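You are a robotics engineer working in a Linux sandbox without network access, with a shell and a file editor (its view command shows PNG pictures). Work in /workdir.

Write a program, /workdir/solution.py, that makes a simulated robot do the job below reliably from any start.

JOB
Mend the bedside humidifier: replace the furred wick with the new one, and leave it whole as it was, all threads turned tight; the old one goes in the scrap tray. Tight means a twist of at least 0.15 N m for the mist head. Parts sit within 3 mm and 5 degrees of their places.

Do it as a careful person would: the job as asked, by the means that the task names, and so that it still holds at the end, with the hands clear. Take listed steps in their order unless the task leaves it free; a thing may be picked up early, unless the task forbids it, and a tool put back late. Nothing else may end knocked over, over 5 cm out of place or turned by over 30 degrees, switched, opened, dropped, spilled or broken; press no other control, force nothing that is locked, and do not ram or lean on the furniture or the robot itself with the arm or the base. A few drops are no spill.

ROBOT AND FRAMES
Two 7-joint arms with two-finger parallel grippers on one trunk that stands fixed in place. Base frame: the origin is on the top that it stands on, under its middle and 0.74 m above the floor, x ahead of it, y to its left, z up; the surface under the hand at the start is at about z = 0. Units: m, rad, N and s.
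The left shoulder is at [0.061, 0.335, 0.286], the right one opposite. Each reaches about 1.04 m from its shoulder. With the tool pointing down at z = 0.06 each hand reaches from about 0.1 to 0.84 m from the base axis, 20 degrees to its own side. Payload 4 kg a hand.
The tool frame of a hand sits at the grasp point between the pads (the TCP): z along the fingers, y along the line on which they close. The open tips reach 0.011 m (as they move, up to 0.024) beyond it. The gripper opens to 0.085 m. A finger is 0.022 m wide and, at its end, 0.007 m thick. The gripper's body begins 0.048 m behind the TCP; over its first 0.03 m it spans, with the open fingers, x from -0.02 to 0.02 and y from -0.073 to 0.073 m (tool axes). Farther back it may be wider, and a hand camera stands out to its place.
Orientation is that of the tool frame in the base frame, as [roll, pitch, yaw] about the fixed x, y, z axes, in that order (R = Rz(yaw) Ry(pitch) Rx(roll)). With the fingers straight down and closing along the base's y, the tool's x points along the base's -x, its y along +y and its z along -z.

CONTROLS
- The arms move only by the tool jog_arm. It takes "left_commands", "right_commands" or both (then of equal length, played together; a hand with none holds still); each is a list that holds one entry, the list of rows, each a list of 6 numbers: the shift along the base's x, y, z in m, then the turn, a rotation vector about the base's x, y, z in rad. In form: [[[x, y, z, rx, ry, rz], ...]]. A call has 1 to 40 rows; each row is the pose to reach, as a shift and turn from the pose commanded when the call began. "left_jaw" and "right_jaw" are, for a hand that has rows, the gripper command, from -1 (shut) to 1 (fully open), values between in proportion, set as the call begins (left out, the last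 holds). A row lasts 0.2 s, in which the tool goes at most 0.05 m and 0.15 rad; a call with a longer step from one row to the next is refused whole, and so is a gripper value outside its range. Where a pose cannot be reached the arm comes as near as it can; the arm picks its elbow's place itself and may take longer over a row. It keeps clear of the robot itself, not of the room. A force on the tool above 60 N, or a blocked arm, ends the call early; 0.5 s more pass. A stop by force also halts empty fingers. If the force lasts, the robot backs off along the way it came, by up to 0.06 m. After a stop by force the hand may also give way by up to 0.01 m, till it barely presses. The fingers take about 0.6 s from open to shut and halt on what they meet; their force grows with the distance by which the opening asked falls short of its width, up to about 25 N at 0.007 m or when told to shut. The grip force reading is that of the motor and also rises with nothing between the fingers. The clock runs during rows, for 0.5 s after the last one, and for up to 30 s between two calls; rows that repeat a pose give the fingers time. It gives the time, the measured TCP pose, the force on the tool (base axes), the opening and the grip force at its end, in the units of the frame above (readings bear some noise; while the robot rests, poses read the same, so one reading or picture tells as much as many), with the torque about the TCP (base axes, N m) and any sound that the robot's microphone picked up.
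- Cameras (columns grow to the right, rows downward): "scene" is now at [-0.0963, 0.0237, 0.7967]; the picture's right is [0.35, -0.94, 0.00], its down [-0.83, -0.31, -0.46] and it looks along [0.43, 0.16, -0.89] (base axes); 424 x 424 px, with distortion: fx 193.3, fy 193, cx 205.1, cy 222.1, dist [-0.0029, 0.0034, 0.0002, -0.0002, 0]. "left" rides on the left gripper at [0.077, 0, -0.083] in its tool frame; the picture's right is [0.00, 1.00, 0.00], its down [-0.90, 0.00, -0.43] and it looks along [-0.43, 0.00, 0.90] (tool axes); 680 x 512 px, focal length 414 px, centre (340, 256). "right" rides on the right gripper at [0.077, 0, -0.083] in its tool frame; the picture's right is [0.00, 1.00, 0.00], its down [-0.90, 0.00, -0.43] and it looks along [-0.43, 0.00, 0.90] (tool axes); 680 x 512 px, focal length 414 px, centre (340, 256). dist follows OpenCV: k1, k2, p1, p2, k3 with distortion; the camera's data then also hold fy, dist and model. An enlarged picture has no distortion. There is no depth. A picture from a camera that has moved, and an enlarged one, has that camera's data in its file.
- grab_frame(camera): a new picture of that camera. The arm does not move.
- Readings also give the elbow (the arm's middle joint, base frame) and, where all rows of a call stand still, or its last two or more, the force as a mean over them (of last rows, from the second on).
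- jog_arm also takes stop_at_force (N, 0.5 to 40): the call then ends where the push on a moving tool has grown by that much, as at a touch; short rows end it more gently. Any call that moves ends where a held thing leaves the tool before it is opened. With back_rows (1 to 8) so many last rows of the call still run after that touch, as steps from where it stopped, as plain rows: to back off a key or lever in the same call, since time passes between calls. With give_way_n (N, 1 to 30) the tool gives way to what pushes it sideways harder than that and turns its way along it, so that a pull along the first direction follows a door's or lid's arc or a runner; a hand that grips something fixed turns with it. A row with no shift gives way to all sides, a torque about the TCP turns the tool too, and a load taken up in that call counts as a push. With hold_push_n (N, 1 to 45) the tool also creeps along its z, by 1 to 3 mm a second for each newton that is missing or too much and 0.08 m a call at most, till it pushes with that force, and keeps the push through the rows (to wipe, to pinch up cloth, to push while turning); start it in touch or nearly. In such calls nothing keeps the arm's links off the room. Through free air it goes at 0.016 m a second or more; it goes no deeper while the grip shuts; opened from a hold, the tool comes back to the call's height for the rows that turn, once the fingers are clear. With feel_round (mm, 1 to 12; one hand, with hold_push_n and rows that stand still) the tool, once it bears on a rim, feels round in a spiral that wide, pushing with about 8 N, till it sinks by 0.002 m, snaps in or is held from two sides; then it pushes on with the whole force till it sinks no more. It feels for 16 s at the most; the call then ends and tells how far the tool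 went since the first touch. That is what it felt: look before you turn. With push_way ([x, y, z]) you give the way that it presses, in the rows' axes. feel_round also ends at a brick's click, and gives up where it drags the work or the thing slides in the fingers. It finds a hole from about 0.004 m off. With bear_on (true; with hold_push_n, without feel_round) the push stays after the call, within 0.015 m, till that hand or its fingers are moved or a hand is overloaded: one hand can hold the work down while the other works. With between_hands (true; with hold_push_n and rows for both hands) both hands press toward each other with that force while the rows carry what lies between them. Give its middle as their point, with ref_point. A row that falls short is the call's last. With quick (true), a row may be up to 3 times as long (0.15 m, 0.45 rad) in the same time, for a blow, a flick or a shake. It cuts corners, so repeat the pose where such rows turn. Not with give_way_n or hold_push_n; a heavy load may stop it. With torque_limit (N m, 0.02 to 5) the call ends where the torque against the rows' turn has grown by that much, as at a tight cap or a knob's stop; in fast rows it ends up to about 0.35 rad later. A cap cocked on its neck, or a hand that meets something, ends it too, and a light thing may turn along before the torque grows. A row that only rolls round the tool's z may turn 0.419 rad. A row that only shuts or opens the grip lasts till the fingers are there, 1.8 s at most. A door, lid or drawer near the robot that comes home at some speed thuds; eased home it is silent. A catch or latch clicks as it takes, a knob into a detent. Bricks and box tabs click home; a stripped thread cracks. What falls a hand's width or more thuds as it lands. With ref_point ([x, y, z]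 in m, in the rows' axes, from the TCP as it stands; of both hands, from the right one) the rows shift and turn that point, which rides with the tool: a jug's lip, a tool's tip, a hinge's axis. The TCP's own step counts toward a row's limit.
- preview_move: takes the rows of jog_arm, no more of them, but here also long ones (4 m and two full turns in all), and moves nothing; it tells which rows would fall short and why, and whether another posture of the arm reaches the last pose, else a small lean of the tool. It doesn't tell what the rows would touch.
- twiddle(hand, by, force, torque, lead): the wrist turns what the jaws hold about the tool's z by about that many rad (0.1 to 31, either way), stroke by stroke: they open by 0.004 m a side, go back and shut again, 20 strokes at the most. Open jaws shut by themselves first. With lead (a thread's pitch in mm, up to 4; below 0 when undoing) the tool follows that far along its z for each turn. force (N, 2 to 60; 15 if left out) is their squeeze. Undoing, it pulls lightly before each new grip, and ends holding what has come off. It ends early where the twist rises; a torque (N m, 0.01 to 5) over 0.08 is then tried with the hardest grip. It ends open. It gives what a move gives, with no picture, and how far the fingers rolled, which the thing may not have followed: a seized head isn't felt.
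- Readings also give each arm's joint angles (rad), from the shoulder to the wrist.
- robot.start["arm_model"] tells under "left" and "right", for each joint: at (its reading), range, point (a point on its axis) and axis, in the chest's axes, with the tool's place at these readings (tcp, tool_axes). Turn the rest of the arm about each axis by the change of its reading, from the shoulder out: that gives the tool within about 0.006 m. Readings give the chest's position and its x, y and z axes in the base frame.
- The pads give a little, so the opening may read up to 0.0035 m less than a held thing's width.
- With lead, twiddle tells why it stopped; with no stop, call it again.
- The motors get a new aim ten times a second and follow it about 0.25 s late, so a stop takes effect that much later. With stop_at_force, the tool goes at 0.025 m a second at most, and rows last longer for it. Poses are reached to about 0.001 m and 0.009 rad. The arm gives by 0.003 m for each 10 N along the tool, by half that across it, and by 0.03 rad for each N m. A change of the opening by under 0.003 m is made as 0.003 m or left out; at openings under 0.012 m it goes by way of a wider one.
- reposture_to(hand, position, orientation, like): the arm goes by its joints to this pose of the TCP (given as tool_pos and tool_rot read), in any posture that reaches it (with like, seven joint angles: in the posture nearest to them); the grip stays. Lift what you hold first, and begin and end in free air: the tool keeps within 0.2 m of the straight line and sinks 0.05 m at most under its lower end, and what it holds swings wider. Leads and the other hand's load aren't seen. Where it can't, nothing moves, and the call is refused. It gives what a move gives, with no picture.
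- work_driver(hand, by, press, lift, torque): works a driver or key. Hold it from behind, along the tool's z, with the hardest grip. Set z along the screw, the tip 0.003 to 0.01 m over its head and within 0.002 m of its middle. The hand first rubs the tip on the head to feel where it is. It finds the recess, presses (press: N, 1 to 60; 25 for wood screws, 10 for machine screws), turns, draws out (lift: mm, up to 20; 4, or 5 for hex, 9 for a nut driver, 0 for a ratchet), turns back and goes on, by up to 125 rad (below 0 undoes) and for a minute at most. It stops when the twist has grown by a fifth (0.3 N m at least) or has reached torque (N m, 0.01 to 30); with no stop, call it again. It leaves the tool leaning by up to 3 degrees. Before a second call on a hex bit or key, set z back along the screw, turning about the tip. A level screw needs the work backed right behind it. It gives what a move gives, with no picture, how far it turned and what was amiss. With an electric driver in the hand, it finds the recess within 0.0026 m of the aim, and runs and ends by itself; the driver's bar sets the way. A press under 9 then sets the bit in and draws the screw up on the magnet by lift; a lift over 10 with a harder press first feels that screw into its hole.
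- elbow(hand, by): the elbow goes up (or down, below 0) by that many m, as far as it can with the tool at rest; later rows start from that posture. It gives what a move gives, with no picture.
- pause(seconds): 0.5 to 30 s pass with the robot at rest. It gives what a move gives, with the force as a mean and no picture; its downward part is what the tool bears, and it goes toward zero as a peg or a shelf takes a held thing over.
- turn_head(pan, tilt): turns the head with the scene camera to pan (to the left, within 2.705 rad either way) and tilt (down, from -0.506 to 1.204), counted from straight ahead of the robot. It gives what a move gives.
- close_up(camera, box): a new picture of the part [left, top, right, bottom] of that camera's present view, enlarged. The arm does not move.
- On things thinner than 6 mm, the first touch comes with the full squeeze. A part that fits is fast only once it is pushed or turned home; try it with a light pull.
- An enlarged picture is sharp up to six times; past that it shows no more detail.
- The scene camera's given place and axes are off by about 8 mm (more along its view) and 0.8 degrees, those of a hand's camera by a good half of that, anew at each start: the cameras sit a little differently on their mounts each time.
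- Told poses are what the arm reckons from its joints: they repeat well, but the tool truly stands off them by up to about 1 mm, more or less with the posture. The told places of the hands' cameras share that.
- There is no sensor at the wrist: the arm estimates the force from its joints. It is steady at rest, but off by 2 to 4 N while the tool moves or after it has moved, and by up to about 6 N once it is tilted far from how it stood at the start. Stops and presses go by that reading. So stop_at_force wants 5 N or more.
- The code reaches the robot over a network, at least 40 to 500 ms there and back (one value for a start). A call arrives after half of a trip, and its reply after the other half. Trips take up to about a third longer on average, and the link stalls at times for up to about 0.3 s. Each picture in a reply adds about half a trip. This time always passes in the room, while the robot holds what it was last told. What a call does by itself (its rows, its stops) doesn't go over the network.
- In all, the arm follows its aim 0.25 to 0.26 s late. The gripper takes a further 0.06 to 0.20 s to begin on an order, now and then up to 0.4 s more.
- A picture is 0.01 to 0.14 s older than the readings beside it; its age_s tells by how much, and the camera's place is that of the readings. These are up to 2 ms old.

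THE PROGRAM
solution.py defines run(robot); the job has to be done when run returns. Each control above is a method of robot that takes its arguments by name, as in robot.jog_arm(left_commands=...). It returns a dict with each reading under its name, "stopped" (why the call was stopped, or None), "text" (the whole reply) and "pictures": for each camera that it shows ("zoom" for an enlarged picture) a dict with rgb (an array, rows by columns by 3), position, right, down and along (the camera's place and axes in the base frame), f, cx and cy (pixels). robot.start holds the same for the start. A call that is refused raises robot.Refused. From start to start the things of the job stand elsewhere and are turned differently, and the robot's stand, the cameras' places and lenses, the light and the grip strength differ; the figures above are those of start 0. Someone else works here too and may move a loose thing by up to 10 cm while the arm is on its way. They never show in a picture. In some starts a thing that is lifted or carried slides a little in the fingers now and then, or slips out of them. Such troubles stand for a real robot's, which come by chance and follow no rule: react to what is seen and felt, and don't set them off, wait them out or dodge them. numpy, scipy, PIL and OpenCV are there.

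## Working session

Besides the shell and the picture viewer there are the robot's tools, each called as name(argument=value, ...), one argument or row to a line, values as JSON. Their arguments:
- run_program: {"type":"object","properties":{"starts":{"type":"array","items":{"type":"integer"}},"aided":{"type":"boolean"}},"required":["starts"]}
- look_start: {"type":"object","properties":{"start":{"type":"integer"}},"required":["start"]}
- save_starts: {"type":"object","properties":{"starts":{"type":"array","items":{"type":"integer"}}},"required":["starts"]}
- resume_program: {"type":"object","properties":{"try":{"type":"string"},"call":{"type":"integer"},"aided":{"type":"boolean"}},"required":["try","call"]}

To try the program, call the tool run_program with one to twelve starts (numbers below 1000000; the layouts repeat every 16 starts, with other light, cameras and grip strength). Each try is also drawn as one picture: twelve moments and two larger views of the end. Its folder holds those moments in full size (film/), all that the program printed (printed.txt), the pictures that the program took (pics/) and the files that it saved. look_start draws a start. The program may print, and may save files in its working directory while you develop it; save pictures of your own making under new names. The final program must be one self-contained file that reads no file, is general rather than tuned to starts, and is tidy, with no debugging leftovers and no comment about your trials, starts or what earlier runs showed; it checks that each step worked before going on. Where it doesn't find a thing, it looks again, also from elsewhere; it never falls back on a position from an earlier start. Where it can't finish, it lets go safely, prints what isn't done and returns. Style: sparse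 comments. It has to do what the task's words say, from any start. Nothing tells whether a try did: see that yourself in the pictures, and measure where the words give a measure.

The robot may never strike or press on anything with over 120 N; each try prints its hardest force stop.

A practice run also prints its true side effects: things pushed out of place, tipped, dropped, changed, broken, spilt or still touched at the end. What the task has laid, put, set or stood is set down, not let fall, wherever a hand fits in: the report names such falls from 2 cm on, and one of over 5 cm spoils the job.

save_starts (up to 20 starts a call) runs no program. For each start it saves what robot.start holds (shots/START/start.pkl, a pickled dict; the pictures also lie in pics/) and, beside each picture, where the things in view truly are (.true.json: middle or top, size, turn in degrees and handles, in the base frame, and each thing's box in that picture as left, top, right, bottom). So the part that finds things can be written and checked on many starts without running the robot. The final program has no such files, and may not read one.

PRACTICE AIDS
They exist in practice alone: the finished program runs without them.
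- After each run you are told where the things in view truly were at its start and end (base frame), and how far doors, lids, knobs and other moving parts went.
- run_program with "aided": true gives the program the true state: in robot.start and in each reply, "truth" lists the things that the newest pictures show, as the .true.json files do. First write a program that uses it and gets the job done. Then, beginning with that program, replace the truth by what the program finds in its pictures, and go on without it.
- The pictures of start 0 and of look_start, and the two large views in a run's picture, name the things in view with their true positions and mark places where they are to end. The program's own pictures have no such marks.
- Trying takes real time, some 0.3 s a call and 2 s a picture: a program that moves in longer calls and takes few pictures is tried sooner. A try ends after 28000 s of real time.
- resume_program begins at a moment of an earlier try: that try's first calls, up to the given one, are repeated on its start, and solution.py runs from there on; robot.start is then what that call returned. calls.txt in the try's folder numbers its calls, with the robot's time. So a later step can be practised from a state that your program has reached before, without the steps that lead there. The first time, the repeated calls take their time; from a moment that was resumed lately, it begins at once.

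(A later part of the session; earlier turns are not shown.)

View /workdir/v/a.png

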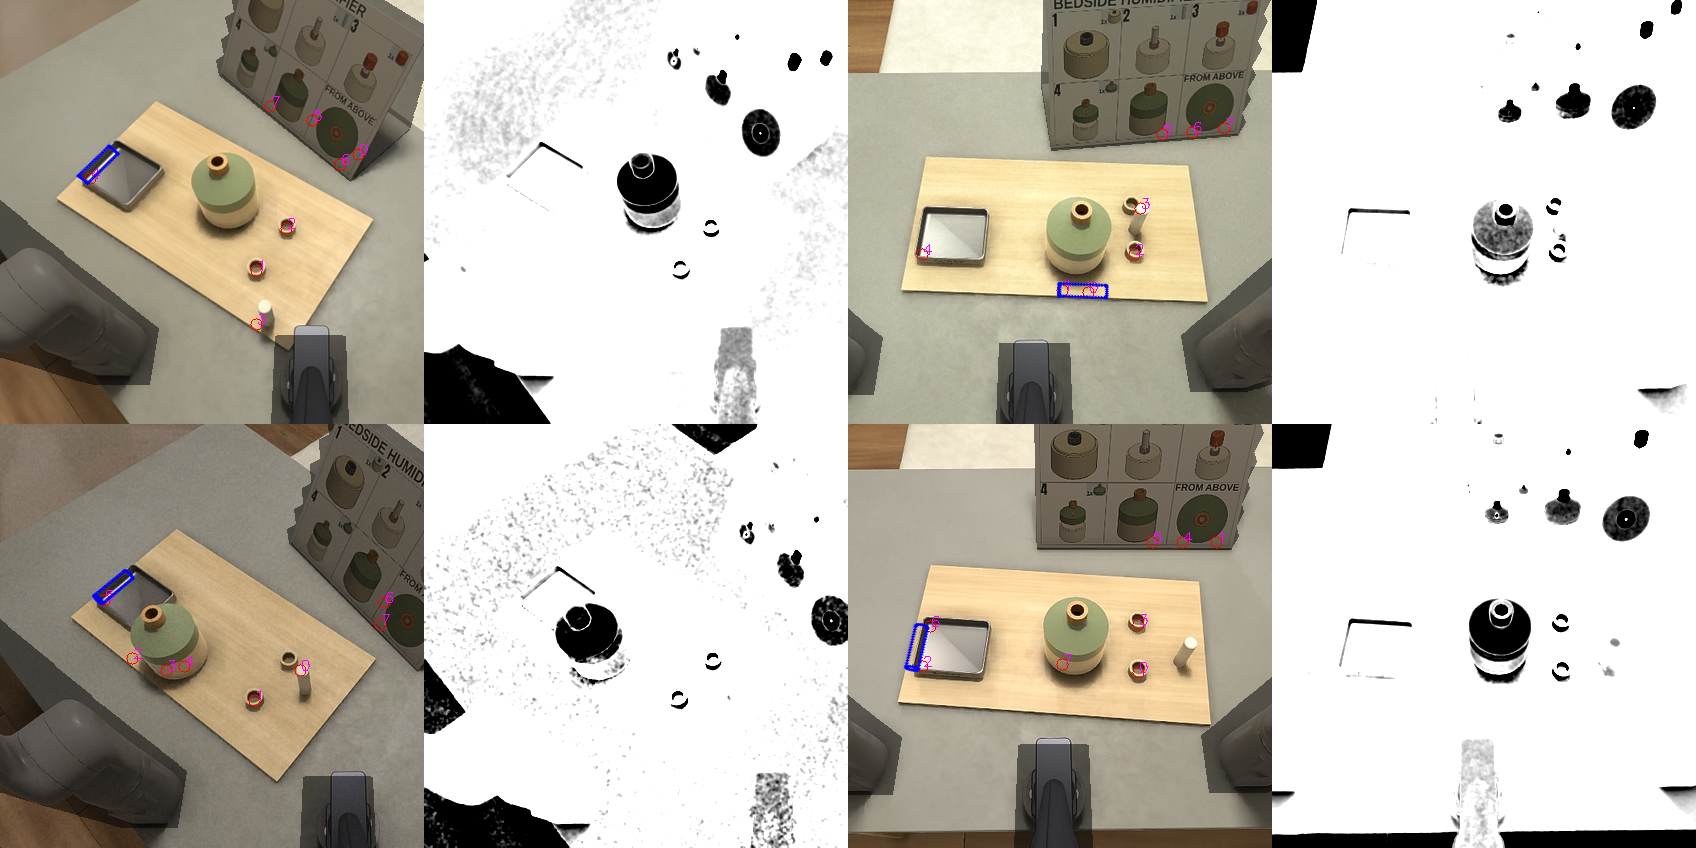

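```bash
cd /workdir && ls -la . src dev && wc -l src/*.py && cat src/a_head.py src/b_shapes.py
```

```text
.:
total 48
drwxr-xr-x  9 agent agent 4096 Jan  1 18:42 .
drwxr-xr-x 22 root  root  4096 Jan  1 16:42 ..
drwxr-xr-x  2 agent agent 4096 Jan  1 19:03 dev
drwxr-xr-x  2 agent agent 4096 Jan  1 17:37 pics
drwxr-xr-x 30 agent agent 4096 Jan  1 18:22 runs
drwxr-xr-x 38 agent agent 4096 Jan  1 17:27 shots
-rw-r--r--  1 agent agent 4546 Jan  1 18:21 solution.py
drwxr-xr-x  2 agent agent 4096 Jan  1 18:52 src
drwxr-xr-x  3 agent agent 4096 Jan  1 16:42 start0
-rw-r--r--  1 agent agent  671 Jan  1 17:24 summ.py
drwxr-xr-x  2 agent agent 4096 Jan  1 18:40 v

dev:
total 116
drwxr-xr-x 2 agent agent 4096 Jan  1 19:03 .
drwxr-xr-x 9 agent agent 4096 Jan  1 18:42 ..
-rw-r--r-- 1 agent agent  793 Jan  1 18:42 base.py
-rw-r--r-- 1 agent agent 4135 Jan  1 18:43 cal.pkl
-rw-r--r-- 1 agent agent  698 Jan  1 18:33 ds.py
-rw-r--r-- 1 agent agent  633 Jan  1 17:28 e1.py
-rw-r--r-- 1 agent agent  703 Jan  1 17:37 e2.py
-rw-r--r-- 1 agent agent  376 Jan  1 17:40 e3.py
-rw-r--r-- 1 agent agent  563 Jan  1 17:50 e4.py
-rw-r--r-- 1 agent agent  573 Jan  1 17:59 e5.py
-rw-r--r-- 1 agent agent  948 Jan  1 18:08 e6.py
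-rw-r--r-- 1 agent agent 1303 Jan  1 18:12 e7.py
-rw-r--r-- 1 agent agent 5135 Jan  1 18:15 e8.py
-rw-r--r-- 1 agent agent 2057 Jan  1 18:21 e9.py
-rw-r--r-- 1 agent agent 2489 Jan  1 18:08 lib0.py
-rw-r--r-- 1 agent agent  421 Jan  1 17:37 mont.py
-rw-r--r-- 1 agent agent  270 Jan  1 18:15 pio.py
-rw-r--r-- 1 agent agent  344 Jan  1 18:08 pr.sh
-rw-r--r-- 1 agent agent 1156 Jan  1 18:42 t1.py
-rw-r--r-- 1 agent agent  974 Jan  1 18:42 t2.py
-rw-r--r-- 1 agent agent 1964 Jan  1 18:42 t3.py
-rw-r--r-- 1 agent agent  817 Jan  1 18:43 t4.py
-rw-r--r-- 1 agent agent  947 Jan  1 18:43 t5.py
-rw-r--r-- 1 agent agent  980 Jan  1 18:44 t6.py
-rw-r--r-- 1 agent agent 1120 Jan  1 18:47 t7.py
-rw-r--r-- 1 agent agent 1498 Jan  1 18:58 t8.py
-rw-r--r-- 1 agent agent  727 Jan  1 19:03 t9.py

src:
total 80
drwxr-xr-x 2 agent agent  4096 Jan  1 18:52 .
drwxr-xr-x 9 agent agent  4096 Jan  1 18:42 ..
-rw-r--r-- 1 agent agent  1058 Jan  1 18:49 a_head.py
-rw-r--r-- 1 agent agent  6613 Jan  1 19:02 b_shapes.py
-rw-r--r-- 1 agent agent  9007 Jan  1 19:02 c_view.py
-rw-r--r-- 1 agent agent  4599 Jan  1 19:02 d_models.py
-rw-r--r-- 1 agent agent  4412 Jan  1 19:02 e_search.py
-rw-r--r-- 1 agent agent  5176 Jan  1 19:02 f_scene.py
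-rw-r--r-- 1 agent agent  8316 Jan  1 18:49 g_arms.py
-rw-r--r-- 1 agent agent 12288 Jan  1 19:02 h_eyes.py
   40 src/a_head.py
  135 src/b_shapes.py
  165 src/c_view.py
   88 src/d_models.py
   85 src/e_search.py
   98 src/f_scene.py
  166 src/g_arms.py
  232 src/h_eyes.py
 1009 total
"""Replace the humidifier's wick: hood off, mist head off, old wick to the tray, new wick in, and back together."""
import re

import cv2
import numpy as np
from scipy.optimize import least_squares
from scipy.spatial.transform import Rotation

UP = np.array([0.0, 0.0, 1.0])
ASKEW = np.array([0.8, 0.47, 0.37])
OPEN = 0.085
BOARD_TOP = 0.010
TRAY_FLOOR = 0.004
# Width between the pads, and how far down from the part's top the fingers reach.
GRIPS = {"hood": (0.034, 0.019), "mist head": (0.044, 0.025), "old wick": (0.022, 0.0125), "new wick": (0.022, 0.0125)}


class Trouble(Exception):
    """A step did not work and may be tried again."""


def unit(v):
    return v / np.maximum(np.linalg.norm(v, axis=-1, keepdims=True), 1e-9)


def wrap(angle):
    return (angle + np.pi) % (2 * np.pi) - np.pi


def heading(angle):
    return np.array([np.cos(angle), np.sin(angle), 0.0])


def tilt_of(axis):
    return float(np.arccos(np.clip(axis[2], -1, 1)))


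def grid(*axes):
    return np.stack(np.meshgrid(*axes, indexing="ij"), -1).reshape(-1, len(axes))


# Shapes. A pose is six numbers: a position, then the axis of a round thing or the heading of a flat one.

class Round:
    """A solid of revolution, given by its profile (r, z) and the circles that show as edges."""

    def __init__(self, profile, rings, colour=None, painted=None):
        self.profile = np.array(profile, float)
        self.r, self.z = self.profile.T
        self.size = float(np.hypot(self.r, self.z - (self.z[0] + self.z[-1]) / 2).max())
        self.span = self.top = float(np.hypot(self.r, self.z).max())
        self.colour = colour
        rim = []
        for r, z in rings:
            count = int(np.clip(r / 0.0012, 18, 40))
            rim += [(r, z, a, 2 * np.pi * r / count) for a in np.linspace(0, 2 * np.pi, count, endpoint=False)]
        r, z, a, length = np.array(rim).T
        self.rim = np.c_[r * np.cos(a), r * np.sin(a), z]
        self.rim_way = np.c_[-np.sin(a), np.cos(a), 0 * a] * length[:, None]
        sides = []
        for low, high in zip(self.profile, self.profile[1:]):
            count = int((high[1] - low[1]) / 0.005)
            sides += [(*(low + (high - low) * (i + 0.5) / count), *((high - low) / count), side)
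                      for i in range(count) for side in (-1, 1)]
        self.sides = np.array(sides)
        if colour:
            a, z = grid(np.arange(6) * np.pi / 3, np.linspace(*(painted or (self.z[0], self.z[-1])), 9)[1::2]).T
            r = 0.75 * self.radius(z)
            self.core = np.c_[r * np.cos(a + 40 * z), r * np.sin(a + 40 * z), z]

    def radius(self, z):
        return np.interp(z, self.z, self.r, left=0.0, right=0.0)

    @staticmethod
    def axes(poses, toward):
        axis = poses[:, 3:]
        first = unit(toward - (toward * axis).sum(-1, keepdims=True) * axis)
        return np.stack([first, np.cross(axis, first), axis], 1)

    def outline(self, poses, eye):
        """Edge points, their tangents scaled by the length they stand for, and which of them the eye can see."""
        axes = self.axes(poses, eye - poses[:, :3])
        eyes = np.einsum("nij,nj->ni", axes, eye - poses[:, :3])
        r, z, dr, dz, side = self.sides.T
        cos = (r + dr / dz * (eyes[:, 2:] - z)) / np.maximum(eyes[:, :1], 1e-6)
        shows = np.abs(cos) < 0.98
        cos = np.clip(cos, -1, 1)
        sin = side * np.sqrt(1 - cos ** 2)
        each = np.ones((len(poses), 1, 1))
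        points = np.concatenate([self.rim * each, np.stack([r * cos, r * sin, z + 0 * cos], -1)], 1)
        ways = np.concatenate([self.rim_way * each, np.stack([dr * cos, dr * sin, dz + 0 * cos], -1)], 1)
        shows = np.concatenate([np.ones((len(poses), len(self.rim)), bool), shows], 1)
        rays = unit(eyes[:, None] - points)
        for step in (0.002, 0.005, 0.011, 0.02, 0.032, 0.046, 0.064):
            if step < 1.5 * self.size:
                probe = points + step * rays
                shows &= np.hypot(probe[..., 0], probe[..., 1]) > self.radius(probe[..., 2]) - 2e-4
        return poses[:, None, :3] + points @ axes, ways @ axes, shows

    def inside(self, poses):
        return poses[:, None, :3] + self.core @ self.axes(poses, ASKEW)

    def hulls(self, pose):
        """Convex point clouds, one for each stretch of the profile."""
        a = np.arange(16) * np.pi / 8
        axes = self.axes(pose[None], ASKEW)[0]
        rings = [pose[:3] + np.c_[r * np.cos(a), r * np.sin(a), z + 0 * a] @ axes for r, z in self.profile]
        return [np.r_[low, high] for low, high in zip(rings, rings[1:])]

    def corners(self, poses):
        i, a = grid(np.arange(len(self.r)), np.arange(8) * np.pi / 4).T
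        r, z = self.profile[i.astype(int)].T
        return poses[:, None, :3] + np.c_[r * np.cos(a), r * np.sin(a), z] @ self.axes(poses, UP + 0.01 * ASKEW)

    def skin(self, pose):
        z, share, a = grid(np.linspace(self.z[0], self.z[-1], 8), (0.5, 1), np.arange(16) * np.pi / 8).T
        r = share * self.radius(z)
        return pose[:3] + np.c_[r * np.cos(a), r * np.sin(a), z] @ self.axes(pose[None], ASKEW)[0]

    def distance(self, pose, points):
        offset = points - pose[:3]
        z = offset @ pose[3:]
        r = np.linalg.norm(offset - z[..., None] * pose[3:], axis=-1)
        gap = np.full(r.shape, np.inf)
        corners = np.r_[[[0, self.z[0]]], self.profile, [[0, self.z[-1]]]]
        for (r0, z0), (dr, dz) in zip(corners, np.diff(corners, axis=0)):
            t = np.clip(((r - r0) * dr + (z - z0) * dz) / (dr * dr + dz * dz + 1e-12), 0, 1)
            gap = np.minimum(gap, np.hypot(r - r0 - t * dr, z - z0 - t * dz))
        return np.where(r < self.radius(z), -gap, gap)

    def depth(self, axis):
        """How far the lowest point lies under the position."""
        up = np.asarray(axis)[..., 2:]
        return (self.r * np.sqrt(np.maximum(1 - up ** 2, 0)) - self.z * up).max(-1)


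class Flat:
    """A thing that stays level, given by closed edge loops and by boxes (middle, half size) that it fills."""
    colour = None

    def __init__(self, loops, boxes, step):
        points, ways = [], []
        for loop in map(np.array, loops):
            for start, way in zip(loop, np.roll(loop, -1, 0) - loop):
                count = max(int(np.linalg.norm(way) / step), 1)
                points += [start + way * (0.06 + 0.88 * (i + 0.5) / count) for i in range(count)]
                ways += [way / count] * count
        self.points, self.ways = np.array(points), np.array(ways)
        self.size = float(np.linalg.norm(self.points, axis=1).max())
        self.boxes = np.array(boxes, float)
        corners = np.abs(self.boxes[:, :3]) + self.boxes[:, 3:]
        self.span, self.top = float(np.linalg.norm(corners, axis=1).max()), float(corners[:, 2].max())

    @staticmethod
    def axes(poses):
        ahead = poses[:, 3:]
        return np.stack([ahead, np.cross(UP, ahead), UP + 0 * ahead], 1)

    def outline(self, poses, eye):
        axes = self.axes(poses)
        return poses[:, None, :3] + self.points @ axes, self.ways @ axes, np.ones((len(poses), len(self.points)), bool)

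    def hulls(self, pose):
        corners = grid((-1, 1), (-1, 1), (-1, 1))
        return [pose[:3] + (box[:3] + corners * box[3:]) @ self.axes(pose[None])[0] for box in self.boxes]

    def distance(self, pose, points):
        local = (points - pose[:3]) @ self.axes(pose[None])[0].T
        out = np.abs(local[..., None, :] - self.boxes[:, :3]) - self.boxes[:, 3:]
        return (np.linalg.norm(np.maximum(out, 0), axis=-1) + np.minimum(out.max(-1), 0)).min(-1)


def rectangle(x, y, z):
    return [(x, y, z), (-x, y, z), (-x, -y, z), (x, -y, z)]
```

```bash
cd /workdir && cat src/c_view.py src/d_models.py
```

```text
class View:
    """One picture with its camera, its edge fields and a map of what stands in front."""

    def __init__(self, camera, picture, mount):
        self.camera = camera
        self.told = np.array([picture["right"], picture["down"], picture["along"]]), np.array(picture["position"])
        self.f, self.middle = picture["f"], np.array([picture["cx"], picture["cy"]]) - 0.5
        self.mount(mount)
        image = cv2.GaussianBlur(np.asarray(picture["rgb"], np.float32), (0, 0), 0.9)
        self.tone = cv2.transform(np.log(image + 6), np.array([[1, -1, 0], [0, 1, -1], [0, 1, 0]], np.float32))
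        self.wood = np.median(self.tone, axis=(0, 1))
        self.robot = []
        self.cover([])
        level = cv2.GaussianBlur(image, (0, 0), 3) + 20
        mix = np.array([[0.33, 0.34, 0.33], [1.3, -1.3, 0], [0.5, 0.5, -1]], np.float32)
        self.gx, self.gy = (cv2.transform(cv2.Scharr(image, -1, dx, 1 - dx, scale=1 / 32) / level, mix) for dx in (1, 0))
        xx, yy, xy = ((a * b).sum(-1) for a, b in ((self.gx, self.gx), (self.gy, self.gy), (self.gx, self.gy)))
        self.faint = max(3 * float(np.median(np.sqrt(xx + yy))), 0.02)
        self.grain = np.dstack([xx - yy, 2 * xy]) / (xx + yy + self.faint ** 2)[..., None]
        self.fields = {}

    def mount(self, error):
        """Correct the told camera by a shift and a turn in its own axes."""
        axes, eye = self.told
        self.eye = eye + error[:3] @ axes
        self.axes = Rotation.from_rotvec(error[3:]).as_matrix() @ axes

    def project(self, points):
        local = (points - self.eye) @ self.axes.T
        depth = np.maximum(local[..., 2], 1e-3)
        return self.middle + self.f * local[..., :2] / depth[..., None], depth

    def trace(self, points, ways):
        """Pixels, depths, unit tangents in the picture, and the tangents' foreshortened lengths in metres."""
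        pixels, depth = self.project(points)
        along = self.project(points + 0.1 * ways)[0] - pixels
        length = np.linalg.norm(along, axis=-1) + 1e-9
        return pixels, depth, along / length[..., None], 10 * length * depth / self.f

    def on_level(self, pixels, z):
        rays = np.c_[(np.atleast_2d(pixels) - self.middle) / self.f, np.ones(len(np.atleast_2d(pixels)))] @ self.axes
        return self.eye + rays * ((z - self.eye[2]) / np.minimum(rays[:, 2], -1e-3))[:, None]

    def cover(self, hulls):
        """Note that these hulls and the robot hide what lies behind them."""
        self.front = np.full(self.tone.shape[:2], 9.0, np.float32)
        for pixels, depth in sorted(map(self.project, hulls + self.robot), key=lambda seen: -seen[1].mean()):
            if depth.min() > 0.01:
                corners = cv2.convexHull(np.clip(pixels, -9999, 9999).astype(np.int32))
                cv2.fillConvexPoly(self.front, corners, float(depth.mean()))

    def sample(self, image, pixels):
        limit = np.array(image.shape[1::-1]) - 1
        index = np.clip(pixels + 0.5, 0, limit).astype(np.int32)
        return image[index[..., 1], index[..., 0]]

    def sees(self, pixels, depth):
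        framed = ((pixels > 2) & (pixels < np.array(self.front.shape[::-1]) - 3)).all(-1)
        return framed & (self.sample(self.front, pixels) > depth)

    def field(self, spread):
        """Edge directions, smeared over so many pixels."""
        spread = round(max(spread, 0.5) * 2) / 2
        if spread not in self.fields:
            field = cv2.GaussianBlur(self.grain, (0, 0), spread) * np.hypot(1, spread / 1.7)
            self.fields[spread] = field / np.maximum(np.linalg.norm(field, axis=-1, keepdims=True), 1)
        return self.fields[spread]

    def likeness(self, colour):
        """How much each pixel looks like this colour (0 to 1), judged against the board's wood."""
        if colour not in self.fields:
            red, yellow, light = np.moveaxis(self.tone - self.wood, -1, 0)
            if colour == "green":
                tests = (-0.06 - red) / 0.04, (yellow + 0.13) / 0.05
            elif colour == "red":
                tests = (red - 0.28) / 0.1, (red - 0.8 * yellow) / 0.1
            elif colour == "brown":
                tests = (yellow - 0.04) / 0.08, (red + 0.02) / 0.04, (0.36 - red) / 0.08, (-0.25 - light) / 0.2
            else:
                tests = (0.12 - yellow) / 0.06, (red + 0.16) / 0.04, (0.12 - red) / 0.05, (light + 1.5) / 0.4
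            self.fields[colour] = np.clip(np.min(tests, axis=0), 0, 1)
        return self.fields[colour]


def support(shape, poses, views, spread):
    """How well edges follow the outline at each pose (0 to 1), and the share of it that is in sight."""
    found, seen, whole = np.zeros((3, len(poses)))
    for view in views:
        field = view.field(spread * view.f / np.median(view.project(poses[:, :3])[1]))
        for i in range(0, len(poses), 1000):
            points, ways, shows = shape.outline(poses[i:i + 1000], view.eye)
            pixels, depth, way, length = view.trace(points, ways)
            grain = view.sample(field, pixels)
            match = grain[..., 0] * (way[..., 1] ** 2 - way[..., 0] ** 2) - 2 * grain[..., 1] * way[..., 0] * way[..., 1]
            weight = length * shows * view.sees(pixels, depth)
            found[i:i + 1000] += (match * weight).sum(1)
            seen[i:i + 1000] += weight.sum(1)
            whole[i:i + 1000] += (length * shows).sum(1)
    return found / (np.maximum(seen, 0.35 * whole) + 0.015), seen / (whole + 1e-9)


def moved(pose, change):
    change = np.asarray(change)
    axis = Rotation.from_rotvec(change[..., 3:]).apply(np.array(pose[..., 3:]))
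    return np.concatenate([pose[..., :3] + change[..., :3], axis], -1)


def match_edges(shape, pose, view, reach):
    """For the outline's points, the best edge within reach along their normals."""
    points, ways, shows = (item[0] for item in shape.outline(pose[None], view.eye))
    pixels, depth, way, length = view.trace(points, ways)
    keep = shows & view.sees(pixels, depth)
    if keep.sum() < 4:
        return None
    points, pixels, depth, way, length = (item[keep] for item in (points, pixels, depth, way, length))
    normal = way[:, ::-1] * [1, -1]
    span = max(reach * view.f / np.median(depth), 1.5)
    steps = np.arange(-int(2 * span) - 1, int(2 * span) + 2) / 2
    slope = 0
    for aside in (-1.5, 0, 1.5):
        where = (pixels[:, None] + aside * way[:, None] + steps[:, None] * normal[:, None]).astype(np.float32)
        gx, gy = (cv2.remap(g, where, None, cv2.INTER_LINEAR) for g in (view.gx, view.gy))
        slope = slope + (gx * normal[:, :1, None] + gy * normal[:, 1:, None]) / 3
    slope = np.linalg.norm(slope, axis=-1)
    before, here, after = slope[:, :-2], slope[:, 1:-1], slope[:, 2:]
    merit = (here >= before) * (here > after) * here / (here + 2 * view.faint) * np.exp(-(steps[1:-1] / span) ** 2)
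    best = np.arange(len(points)), merit.argmax(1)
    before, here, after = before[best], here[best], after[best]
    shift = steps[1:-1][best[1]] + np.clip(0.25 * (after - before) / np.maximum(2 * here - before - after, 1e-9), -0.3, 0.3)
    weight = (merit[best] > 0) * here ** 2 / (here ** 2 + view.faint ** 2) * np.minimum(length / 0.004, 1)
    return points - pose[:3], pixels + shift[:, None] * normal, normal, depth / view.f, np.sqrt(weight)


def adjust(things, views, reaches, mounts=None, loose=()):
    """Fit things (shape, pose, freedoms) and the mounts of the loose cameras (name: doubts) to the edges."""
    sizes = [len(freedoms) for _, _, freedoms in things] + [6] * len(loose)

    def apply(x):
        parts = np.split(x, np.cumsum(sizes)[:-1])
        for name, part in zip(loose, parts[len(things):]):
            mounts[name] = part * loose[name]
        for view in views:
            if view.camera in loose:
                view.mount(mounts[view.camera])
        return [part @ freedoms for part, (_, _, freedoms) in zip(parts, things)]

    def misses(x):
        changes = apply(x)
        out = [x * 0.7]
        for i, view, turn, (arms, goals, normals, scale, weight) in matches:
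            spin = Rotation.from_rotvec(changes[i][3:]).as_matrix() @ turn.T
            pixels = view.project(things[i][1][:3] + changes[i][:3] + arms @ spin.T)[0]
            miss = ((pixels - goals) * normals).sum(1) / np.maximum(0.3 * reach / scale, 0.5)
            out.append(weight * np.sign(miss) * np.sqrt(np.log1p(miss ** 2)))
        return np.concatenate(out)

    x = np.concatenate([np.zeros(sum(sizes[:len(things)]))] + [mounts[name] / loose[name] for name in loose])
    for reach in reaches:
        matches = [(i, view, Rotation.from_rotvec(change[3:]).as_matrix(), found)
                   for i, ((shape, pose, _), change) in enumerate(zip(things, apply(x))) for view in views
                   for found in [match_edges(shape, moved(pose, change), view, reach)] if found]
        x = least_squares(misses, x, max_nfev=8).x
    return [moved(pose, change) for (_, pose, _), change in zip(things, apply(x))]


def turned(profile, marks=(), colour=None, painted=None):
    return Round(profile, list(profile) + list(marks), colour, painted)


def raised(points, by):
    return [(r, z + by) for r, z in points]


HOOD_PROFILE = [(0.056, -0.041), (0.056, -0.011), (0.017, 0.019), (0.017, 0.041)]
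HOOD_MARKS = [(0.0107, 0.041)]
HEAD_PROFILE = [(0.022, -0.017), (0.022, 0.017)]
HEAD_MARKS = [(0.006, 0.017)]
WICK_PROFILE = [(0.011, -0.042), (0.011, 0.042)]
SEATS = {"hood": 0.109, "mist head": 0.095, "old wick": 0.065, "new wick": 0.065}
RESTS = {"hood": (0, 2.2)}
SHAPES = {"hood": turned(HOOD_PROFILE, HOOD_MARKS, "green", (-0.041, 0.012)),
          "mist head": turned(HEAD_PROFILE, HEAD_MARKS + [(0.016, -0.017)], "red"),
          "old wick": turned(WICK_PROFILE, colour="brown"),
          "new wick": turned(WICK_PROFILE, colour="white")}
# What shows of a wick that sits in the neck.
STUBS = {name: Round([(0.011, 0.028), WICK_PROFILE[1]], WICK_PROFILE[1:], SHAPES[name].colour)
         for name in ("old wick", "new wick")}


def body_shape(top):
    """The body, from its foot, with the named part uppermost on it."""
    tank = [(0.056, 0.002), (0.056, 0.067)]
    shoulder = tank + [(0.052, 0.068), (0.052, 0.075), (0.016, 0.076)]
    neck = shoulder + [(0.016, 0.092)]
    edges = tank + [(0.051, 0.076)]
    if top == "hood":
        above = raised(HOOD_PROFILE, SEATS[top])
        return Round(tank[:1] + above, tank[:1] + above + raised(HOOD_MARKS, SEATS[top]), "green", (0.07, 0.12))
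    if top == "mist head":
        above = raised(HEAD_PROFILE, SEATS[top])
        return Round(shoulder + above, edges + above + raised(HEAD_MARKS, SEATS[top]))
    if top:
        return Round(neck + [(0.011, 0.0921), (0.011, 0.107)], edges + neck[-2:] + [(0.011, 0.107)])
    return Round(neck, edges + neck[-2:] + [(0.0125, 0.092)])


BODIES = {top: body_shape(top) for top in (None, *SHAPES)}
SOCKET = turned([(0.018, 0.0), (0.018, 0.022)], [(0.012, 0.022)])
BOARD = Flat([rectangle(0.28, 0.15, BOARD_TOP)], [(0, 0, 0.005, 0.28, 0.15, 0.005)], 0.025)
TRAY = Flat([rectangle(0.0635, 0.0535, 0.025)],
            [(0, 0, 0.002, 0.065, 0.055, 0.002)]
            + [(side * 0.0635, 0, 0.0125, 0.0015, 0.055, 0.0125) for side in (-1, 1)]
            + [(0, side * 0.0535, 0.0125, 0.065, 0.0015, 0.0125) for side in (-1, 1)], 0.008)
LEAFLET = Flat([[(0.21, -0.093, 0.002), (-0.21, -0.093, 0.002), (-0.21, 0.05, 0.265), (0.21, 0.05, 0.265)]],
               [(0, 0.011 * i, 0.022 + 0.044 * i, 0.21, 0.096 - 0.013 * i, 0.022) for i in range(6)], 0.025)
MAST = Flat([rectangle(0.065, 0.05, 0.1)], [(0, 0, 0.05, 0.065, 0.05, 0.05), (-0.04, 0, 0.22, 0.05, 0.035, 0.12)], 0.1)
FURNITURE = {"board": BOARD, "tray": TRAY, "leaflet": LEAFLET, "mast": MAST, "socket 1": SOCKET, "socket 2": SOCKET}


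def fingertip(width):
    """How far the fingers reach beyond the tool's point at this opening."""
    return np.sqrt(0.057 ** 2 - (width / 2 - 0.0063) ** 2) - 0.033


def hand_boxes(width):
    """The hand as boxes (low corner, high corner) in the tool's axes; the fingers come first."""
    tip, gap = fingertip(width), width / 2
    finger = [((-0.011, gap, tip - 0.038), (0.011, gap + 0.007, tip)),
              ((-0.008, gap + 0.007, tip - 0.04), (0.008, gap + 0.014, tip - 0.008)),
              ((-0.014, gap, tip - 0.06), (0.014, gap + 0.028, tip - 0.038)),
              ((-0.02, gap * 0.6, -0.078), (0.02, max(gap + 0.031, 0.063), tip - 0.056))]
    rest = [((-0.02, -0.04, -0.08), (0.02, 0.04, -0.048)), ((-0.038, -0.042, -0.24), (0.038, 0.042, -0.08)),
            ((0.035, -0.02, -0.11), (0.1, 0.02, -0.068)), ((0.03, -0.045, -0.165), (0.08, 0.045, -0.115)),
            ((-0.056, -0.018, -0.115), (-0.03, 0.018, -0.07)), ((-0.055, -0.055, -0.37), (0.055, 0.055, -0.24))]
    return np.r_[finger, np.array(finger) * [1, -1, 1], rest]


def hand_cloud(width):
    points = []
    for low, high in hand_boxes(width):
        step = 0.008 if high[2] > -0.02 else 0.022 if high[2] > -0.2 else 0.045
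        share = grid(*(np.linspace(0, 1, int(np.ceil(abs(side) / step)) + 1) for side in high - low))
        points.append(low + share[((share == 0) | (share == 1)).any(1)] * (high - low))
    return np.concatenate(points)


def tool_axes(stances):
    """A stance is the tool's point, the bearing of its camera side, and its pitch (camera down is positive)."""
    c, s = np.cos(stances[..., 3]), np.sin(stances[..., 3])
    cp, sp = np.cos(stances[..., 4]), np.sin(stances[..., 4])
    return np.stack([np.stack(row, -1) for row in ((c * cp, s * cp, -sp), (s, -c, 0 * c), (-c * sp, -s * sp, -cp))], -2)
```

```bash
cd /workdir && cat src/e_search.py src/f_scene.py
```

```text
# Freedoms: rows of shift and turn, each as large as the doubt about it.
SLIDE = np.diag([0.02, 0.02, 0, 0, 0, 0])[:2]
SWIVEL = np.diag([0.02, 0.02, 0, 0, 0, 0.2])[[0, 1, 5]]
FREE = np.diag([0.02, 0.02, 0.005, 0.2, 0.2, 0.2])
DOUBTS = {"hand": np.repeat([0.004, 0.008], 3), "scene": np.array([0.008, 0.008, 0.012, 0.014, 0.014, 0.014])}


def rate(shape, poses, views, spread):
    merit = support(shape, poses, views, spread)[0]
    if shape.colour:
        points = shape.inside(poses)
        alike, seen = 0.25, 0.5
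        for view in views:
            pixels, depth = view.project(points)
            shows = view.sees(pixels, depth - 0.01)
            alike = alike + (view.sample(view.likeness(shape.colour), pixels) * shows).sum(1)
            seen = seen + shows.sum(1)
        merit = merit - 0.6 * (1 - alike / seen)
    return merit


def search(shape, guesses, views, freedoms, spread, starts=10, doubt=lambda poses: 0):
    """Climb from the best few guesses to the pose that the pictures bear out most; gives it with its merit."""
    merit = rate(shape, guesses, views, spread) - doubt(guesses)
    poses = []
    while len(poses) < starts and np.isfinite(merit.max()):
        poses.append(guesses[merit.argmax()])
        gap = np.linalg.norm((guesses - poses[-1]) * np.repeat([1, shape.size], 3), axis=1)
        merit[gap < 3 * spread] = -np.inf
    poses = np.array(poses)
    dice = np.random.default_rng(0)
    while spread > 0.0009:
        limit = np.repeat([spread, spread / shape.size], 3)
        steps = freedoms / np.maximum(np.linalg.norm(freedoms / limit, axis=1, keepdims=True), 1)
        throws = dice.normal(size=(len(poses), 12 * len(steps), len(steps))) * 0.7
        throws[:, 0] = 0
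        tries = moved(np.repeat(poses, throws.shape[1], 0), throws.reshape(-1, len(steps)) @ steps)
        merit = (rate(shape, tries, views, spread) - doubt(tries)).reshape(throws.shape[:2])
        poses = tries.reshape(*merit.shape, 6)[np.arange(len(poses)), merit.argmax(1)]
        poses = poses[np.argsort(-merit.max(1))[:max(2 * len(poses) // 3, min(len(poses), 3))]]
        spread *= 0.6
    poses = np.array([adjust([(shape, pose, freedoms)], views, (0.003, 0.002, 0.0012))[0] for pose in poses[:3]])
    merit = rate(shape, poses, views, 0.0005) - doubt(poses)
    return poses[merit.argmax()], float(merit.max())


def around(pose, radius, step, turns=(0.0,)):
    offsets = np.arange(-int(radius / step), int(radius / step) + 1) * step
    x, y, turn = grid(offsets, offsets, turns).T
    change = np.c_[x, y, 0 * x, 0 * x, 0 * x, turn][np.hypot(x, y) <= radius * 1.05]
    return moved(np.tile(pose, (len(change), 1)), change)


def all_axes(name):
    """The ways in which a fallen part may point."""
    tilts = {"hood": (0, 0.45, 0.9, 1.5, 2.2), "mist head": (0, 0.6, np.pi / 2, 2.5, np.pi)}.get(name, (0, 0.6, 1.2, np.pi / 2))
    return np.array([np.sin(tilt) * heading(a) + np.cos(tilt) * UP for tilt in tilts
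                     for a in np.linspace(0, 2 * np.pi, 1 + int(22 * np.sin(tilt)), endpoint=False)])


def hints(view, colour, wanted, count=8):
    """Pixels where something of this colour shows, among those that the test on table points wants."""
    rows, columns = view.front.shape
    pixels = grid(np.arange(0, rows, 2), np.arange(0, columns, 2))[:, ::-1]
    points = view.on_level(pixels, 0.03)
    depth = view.project(points)[1]
    keep = (wanted(points) & view.sees(pixels, depth)).reshape(-1, (columns + 1) // 2)
    if not keep.any():
        return []
    scale = view.f / np.median(depth[keep.ravel()]) / 2
    hint = view.likeness(colour)[::2, ::2]
    if colour in ("white", "brown"):
        blue = (view.tone[..., 2] - view.tone[..., 1])[::2, ::2]
        disc = cv2.getStructuringElement(cv2.MORPH_ELLIPSE, (2 * int(0.018 * scale) + 3,) * 2)
        stands_out = cv2.morphologyEx(blue, cv2.MORPH_TOPHAT if colour == "white" else cv2.MORPH_BLACKHAT, disc)
        hint = hint * np.minimum(stands_out, 0.6)
    hint = cv2.GaussianBlur((hint * keep).astype(np.float32), (0, 0), (0.025 if colour == "green" else 0.006) * scale)
    found = []
    while len(found) < count and hint.max() > 0.05:
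        row, column = np.unravel_index(hint.argmax(), hint.shape)
        found.append((2 * column, 2 * row))
        cv2.circle(hint, (int(column), int(row)), int((0.06 if colour == "green" else 0.035) * scale) + 1, 0, -1)
    return found


class Scene:
    """Where things are believed to be."""

    def __init__(self):
        self.poses = {"mast": np.array([0.0, 0, 0, 1, 0, 0])}
        self.fitted = {name: SEATS[name] for name in ("old wick", "mist head", "hood")}

    def shape(self, name):
        if name == "body":
            return BODIES[max(self.fitted, key=SEATS.get, default=None)]
        return SHAPES.get(name) or FURNITURE[name]

    def seat(self, name):
        return np.r_[self.poses["body"][:3] + self.fitted.get(name, SEATS[name]) * UP, UP]

    def where(self, name):
        return self.seat(name) if name in self.fitted else self.poses.get(name)

    def forget(self, name):
        self.fitted.pop(name, None)
        self.poses.pop(name, None)

    def local(self, name, points):
        return (points - self.poses[name][:3]) @ Flat.axes(self.poses[name][None])[0].T

    def inset(self, name, points):
        """How far the points lie inside the outline of the board or the tray."""
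        return (FURNITURE[name].boxes[0, 3:5] - np.abs(self.local(name, points)[..., :2])).min(-1)

    def floor(self, points):
        level = BOARD_TOP * (self.inset("board", points) > 0)
        return level + (TRAY_FLOOR * (self.inset("tray", points) > 0) if "tray" in self.poses else 0)

    def hulls(self, skip):
        return [hull for name, pose in self.poses.items() if name not in (*skip, "board", "tray")
                for hull in self.shape(name).hulls(pose)]

    def gaps(self, points, skip=(), most=0.05):
        """The distance from each point to the nearest thing, up to a limit."""
        gap = np.full(points.shape[:-1], most) if "table" in skip else np.minimum(points[..., 2], most)
        for name, pose in self.poses.items():
            if name not in skip:
                shape = self.shape(name)
                near = (np.abs(points - pose[:3]) < shape.span + most).all(-1) & (points[..., 2] < pose[2] + shape.top + most)
                gap[near] = np.minimum(gap[near], shape.distance(pose, points[near]))
        return gap

    def clearance(self, stances, cloud, skip=(), lifts=(0.0,)):
        """The least gap round a cloud of points that rides with the tool, at each stance and so far above it."""
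        points = stances[:, None, :3] + cloud @ tool_axes(stances)
        return np.min([self.gaps(points + lift * UP, skip).min(1) for lift in lifts], axis=0)

    def doubt(self, name, poses):
        """A penalty for poses that float, reach into other things, or lean."""
        shape = SHAPES[name]
        gap = self.gaps(shape.corners(poses), (name,), 0.02).min(1)
        lean = np.abs(np.arccos(np.clip(poses[:, 5:], -1, 1)) - RESTS.get(name, (0, np.pi / 2, np.pi))).min(1)
        return np.minimum(25 * np.maximum(np.abs(gap - 0.002) - 0.007, 0), 0.5) + np.clip(0.6 * (lean - 0.08), 0, 0.12)

    def stands(self, name):
        """Whether the part stands upright on the board or the table, free of the body."""
        pose, shape = self.poses.get(name), SHAPES[name]
        return (pose is not None and tilt_of(pose[3:]) < 0.12 and pose[2] + shape.z[0] < BOARD_TOP + 0.008
                and np.linalg.norm((pose - self.poses["body"])[:2]) > 0.054 + shape.r.max())

    def scrapped(self):
        pose = self.poses.get("old wick")
        if pose is None:
            return False
        ends = pose[:3] + np.outer((-0.04, 0.04), pose[3:])
        return self.inset("tray", ends).min() > 0.002 and pose[2] < self.poses["tray"][2] + 0.025

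    def spots(self, name, count=10):
        """Good places on the board to set a part down: x, y, height and cost."""
        radius, board, body = SHAPES[name].r.max(), self.poses["board"], self.poses["body"]
        local = grid(np.arange(-0.27, 0.271, 0.01), np.arange(-0.14, 0.141, 0.01), [BOARD_TOP])
        points = board[:3] + local @ Flat.axes(board[None])[0]
        gap = self.gaps(points + 0.018 * UP, ("table", "board", name), 0.14) - radius
        good = (self.inset("board", points) > radius + 0.005) & (self.inset("tray", points) < 0) & (gap > 0.01)
        source = self.where(name) if self.where(name) is not None else body
        cost = 3 * np.linalg.norm(points - source[:3], axis=1) + 3 * np.linalg.norm(points - body[:3], axis=1)
        cost += 25 * np.maximum(0.045 - gap, 0) + 10 * np.maximum(radius + 0.03 - self.inset("board", points), 0)
        cost += 8 * np.maximum(0.2 - np.linalg.norm(points, axis=1), 0)
        # Keep off the ways of later carries, and away from the loose wick.
        for other in ("new wick", "tray"):
            if other != name and other in self.poses:
                way = body[:2] + np.outer(np.linspace(0, 1, 12), self.poses[other][:2] - body[:2])
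                cost += 15 * np.maximum(radius + 0.05 - np.linalg.norm(points[:, None, :2] - way, axis=-1).min(1), 0)
        cost[~good] = np.inf
        found = []
        while len(found) < count and np.isfinite(cost.min()):
            found.append(np.r_[points[cost.argmin()], cost.min()])
            cost[np.linalg.norm(points - found[-1][:3], axis=1) < 0.03] = np.inf
        if not found:
            raise Trouble("no free place on the board")
        return np.array(found)
```

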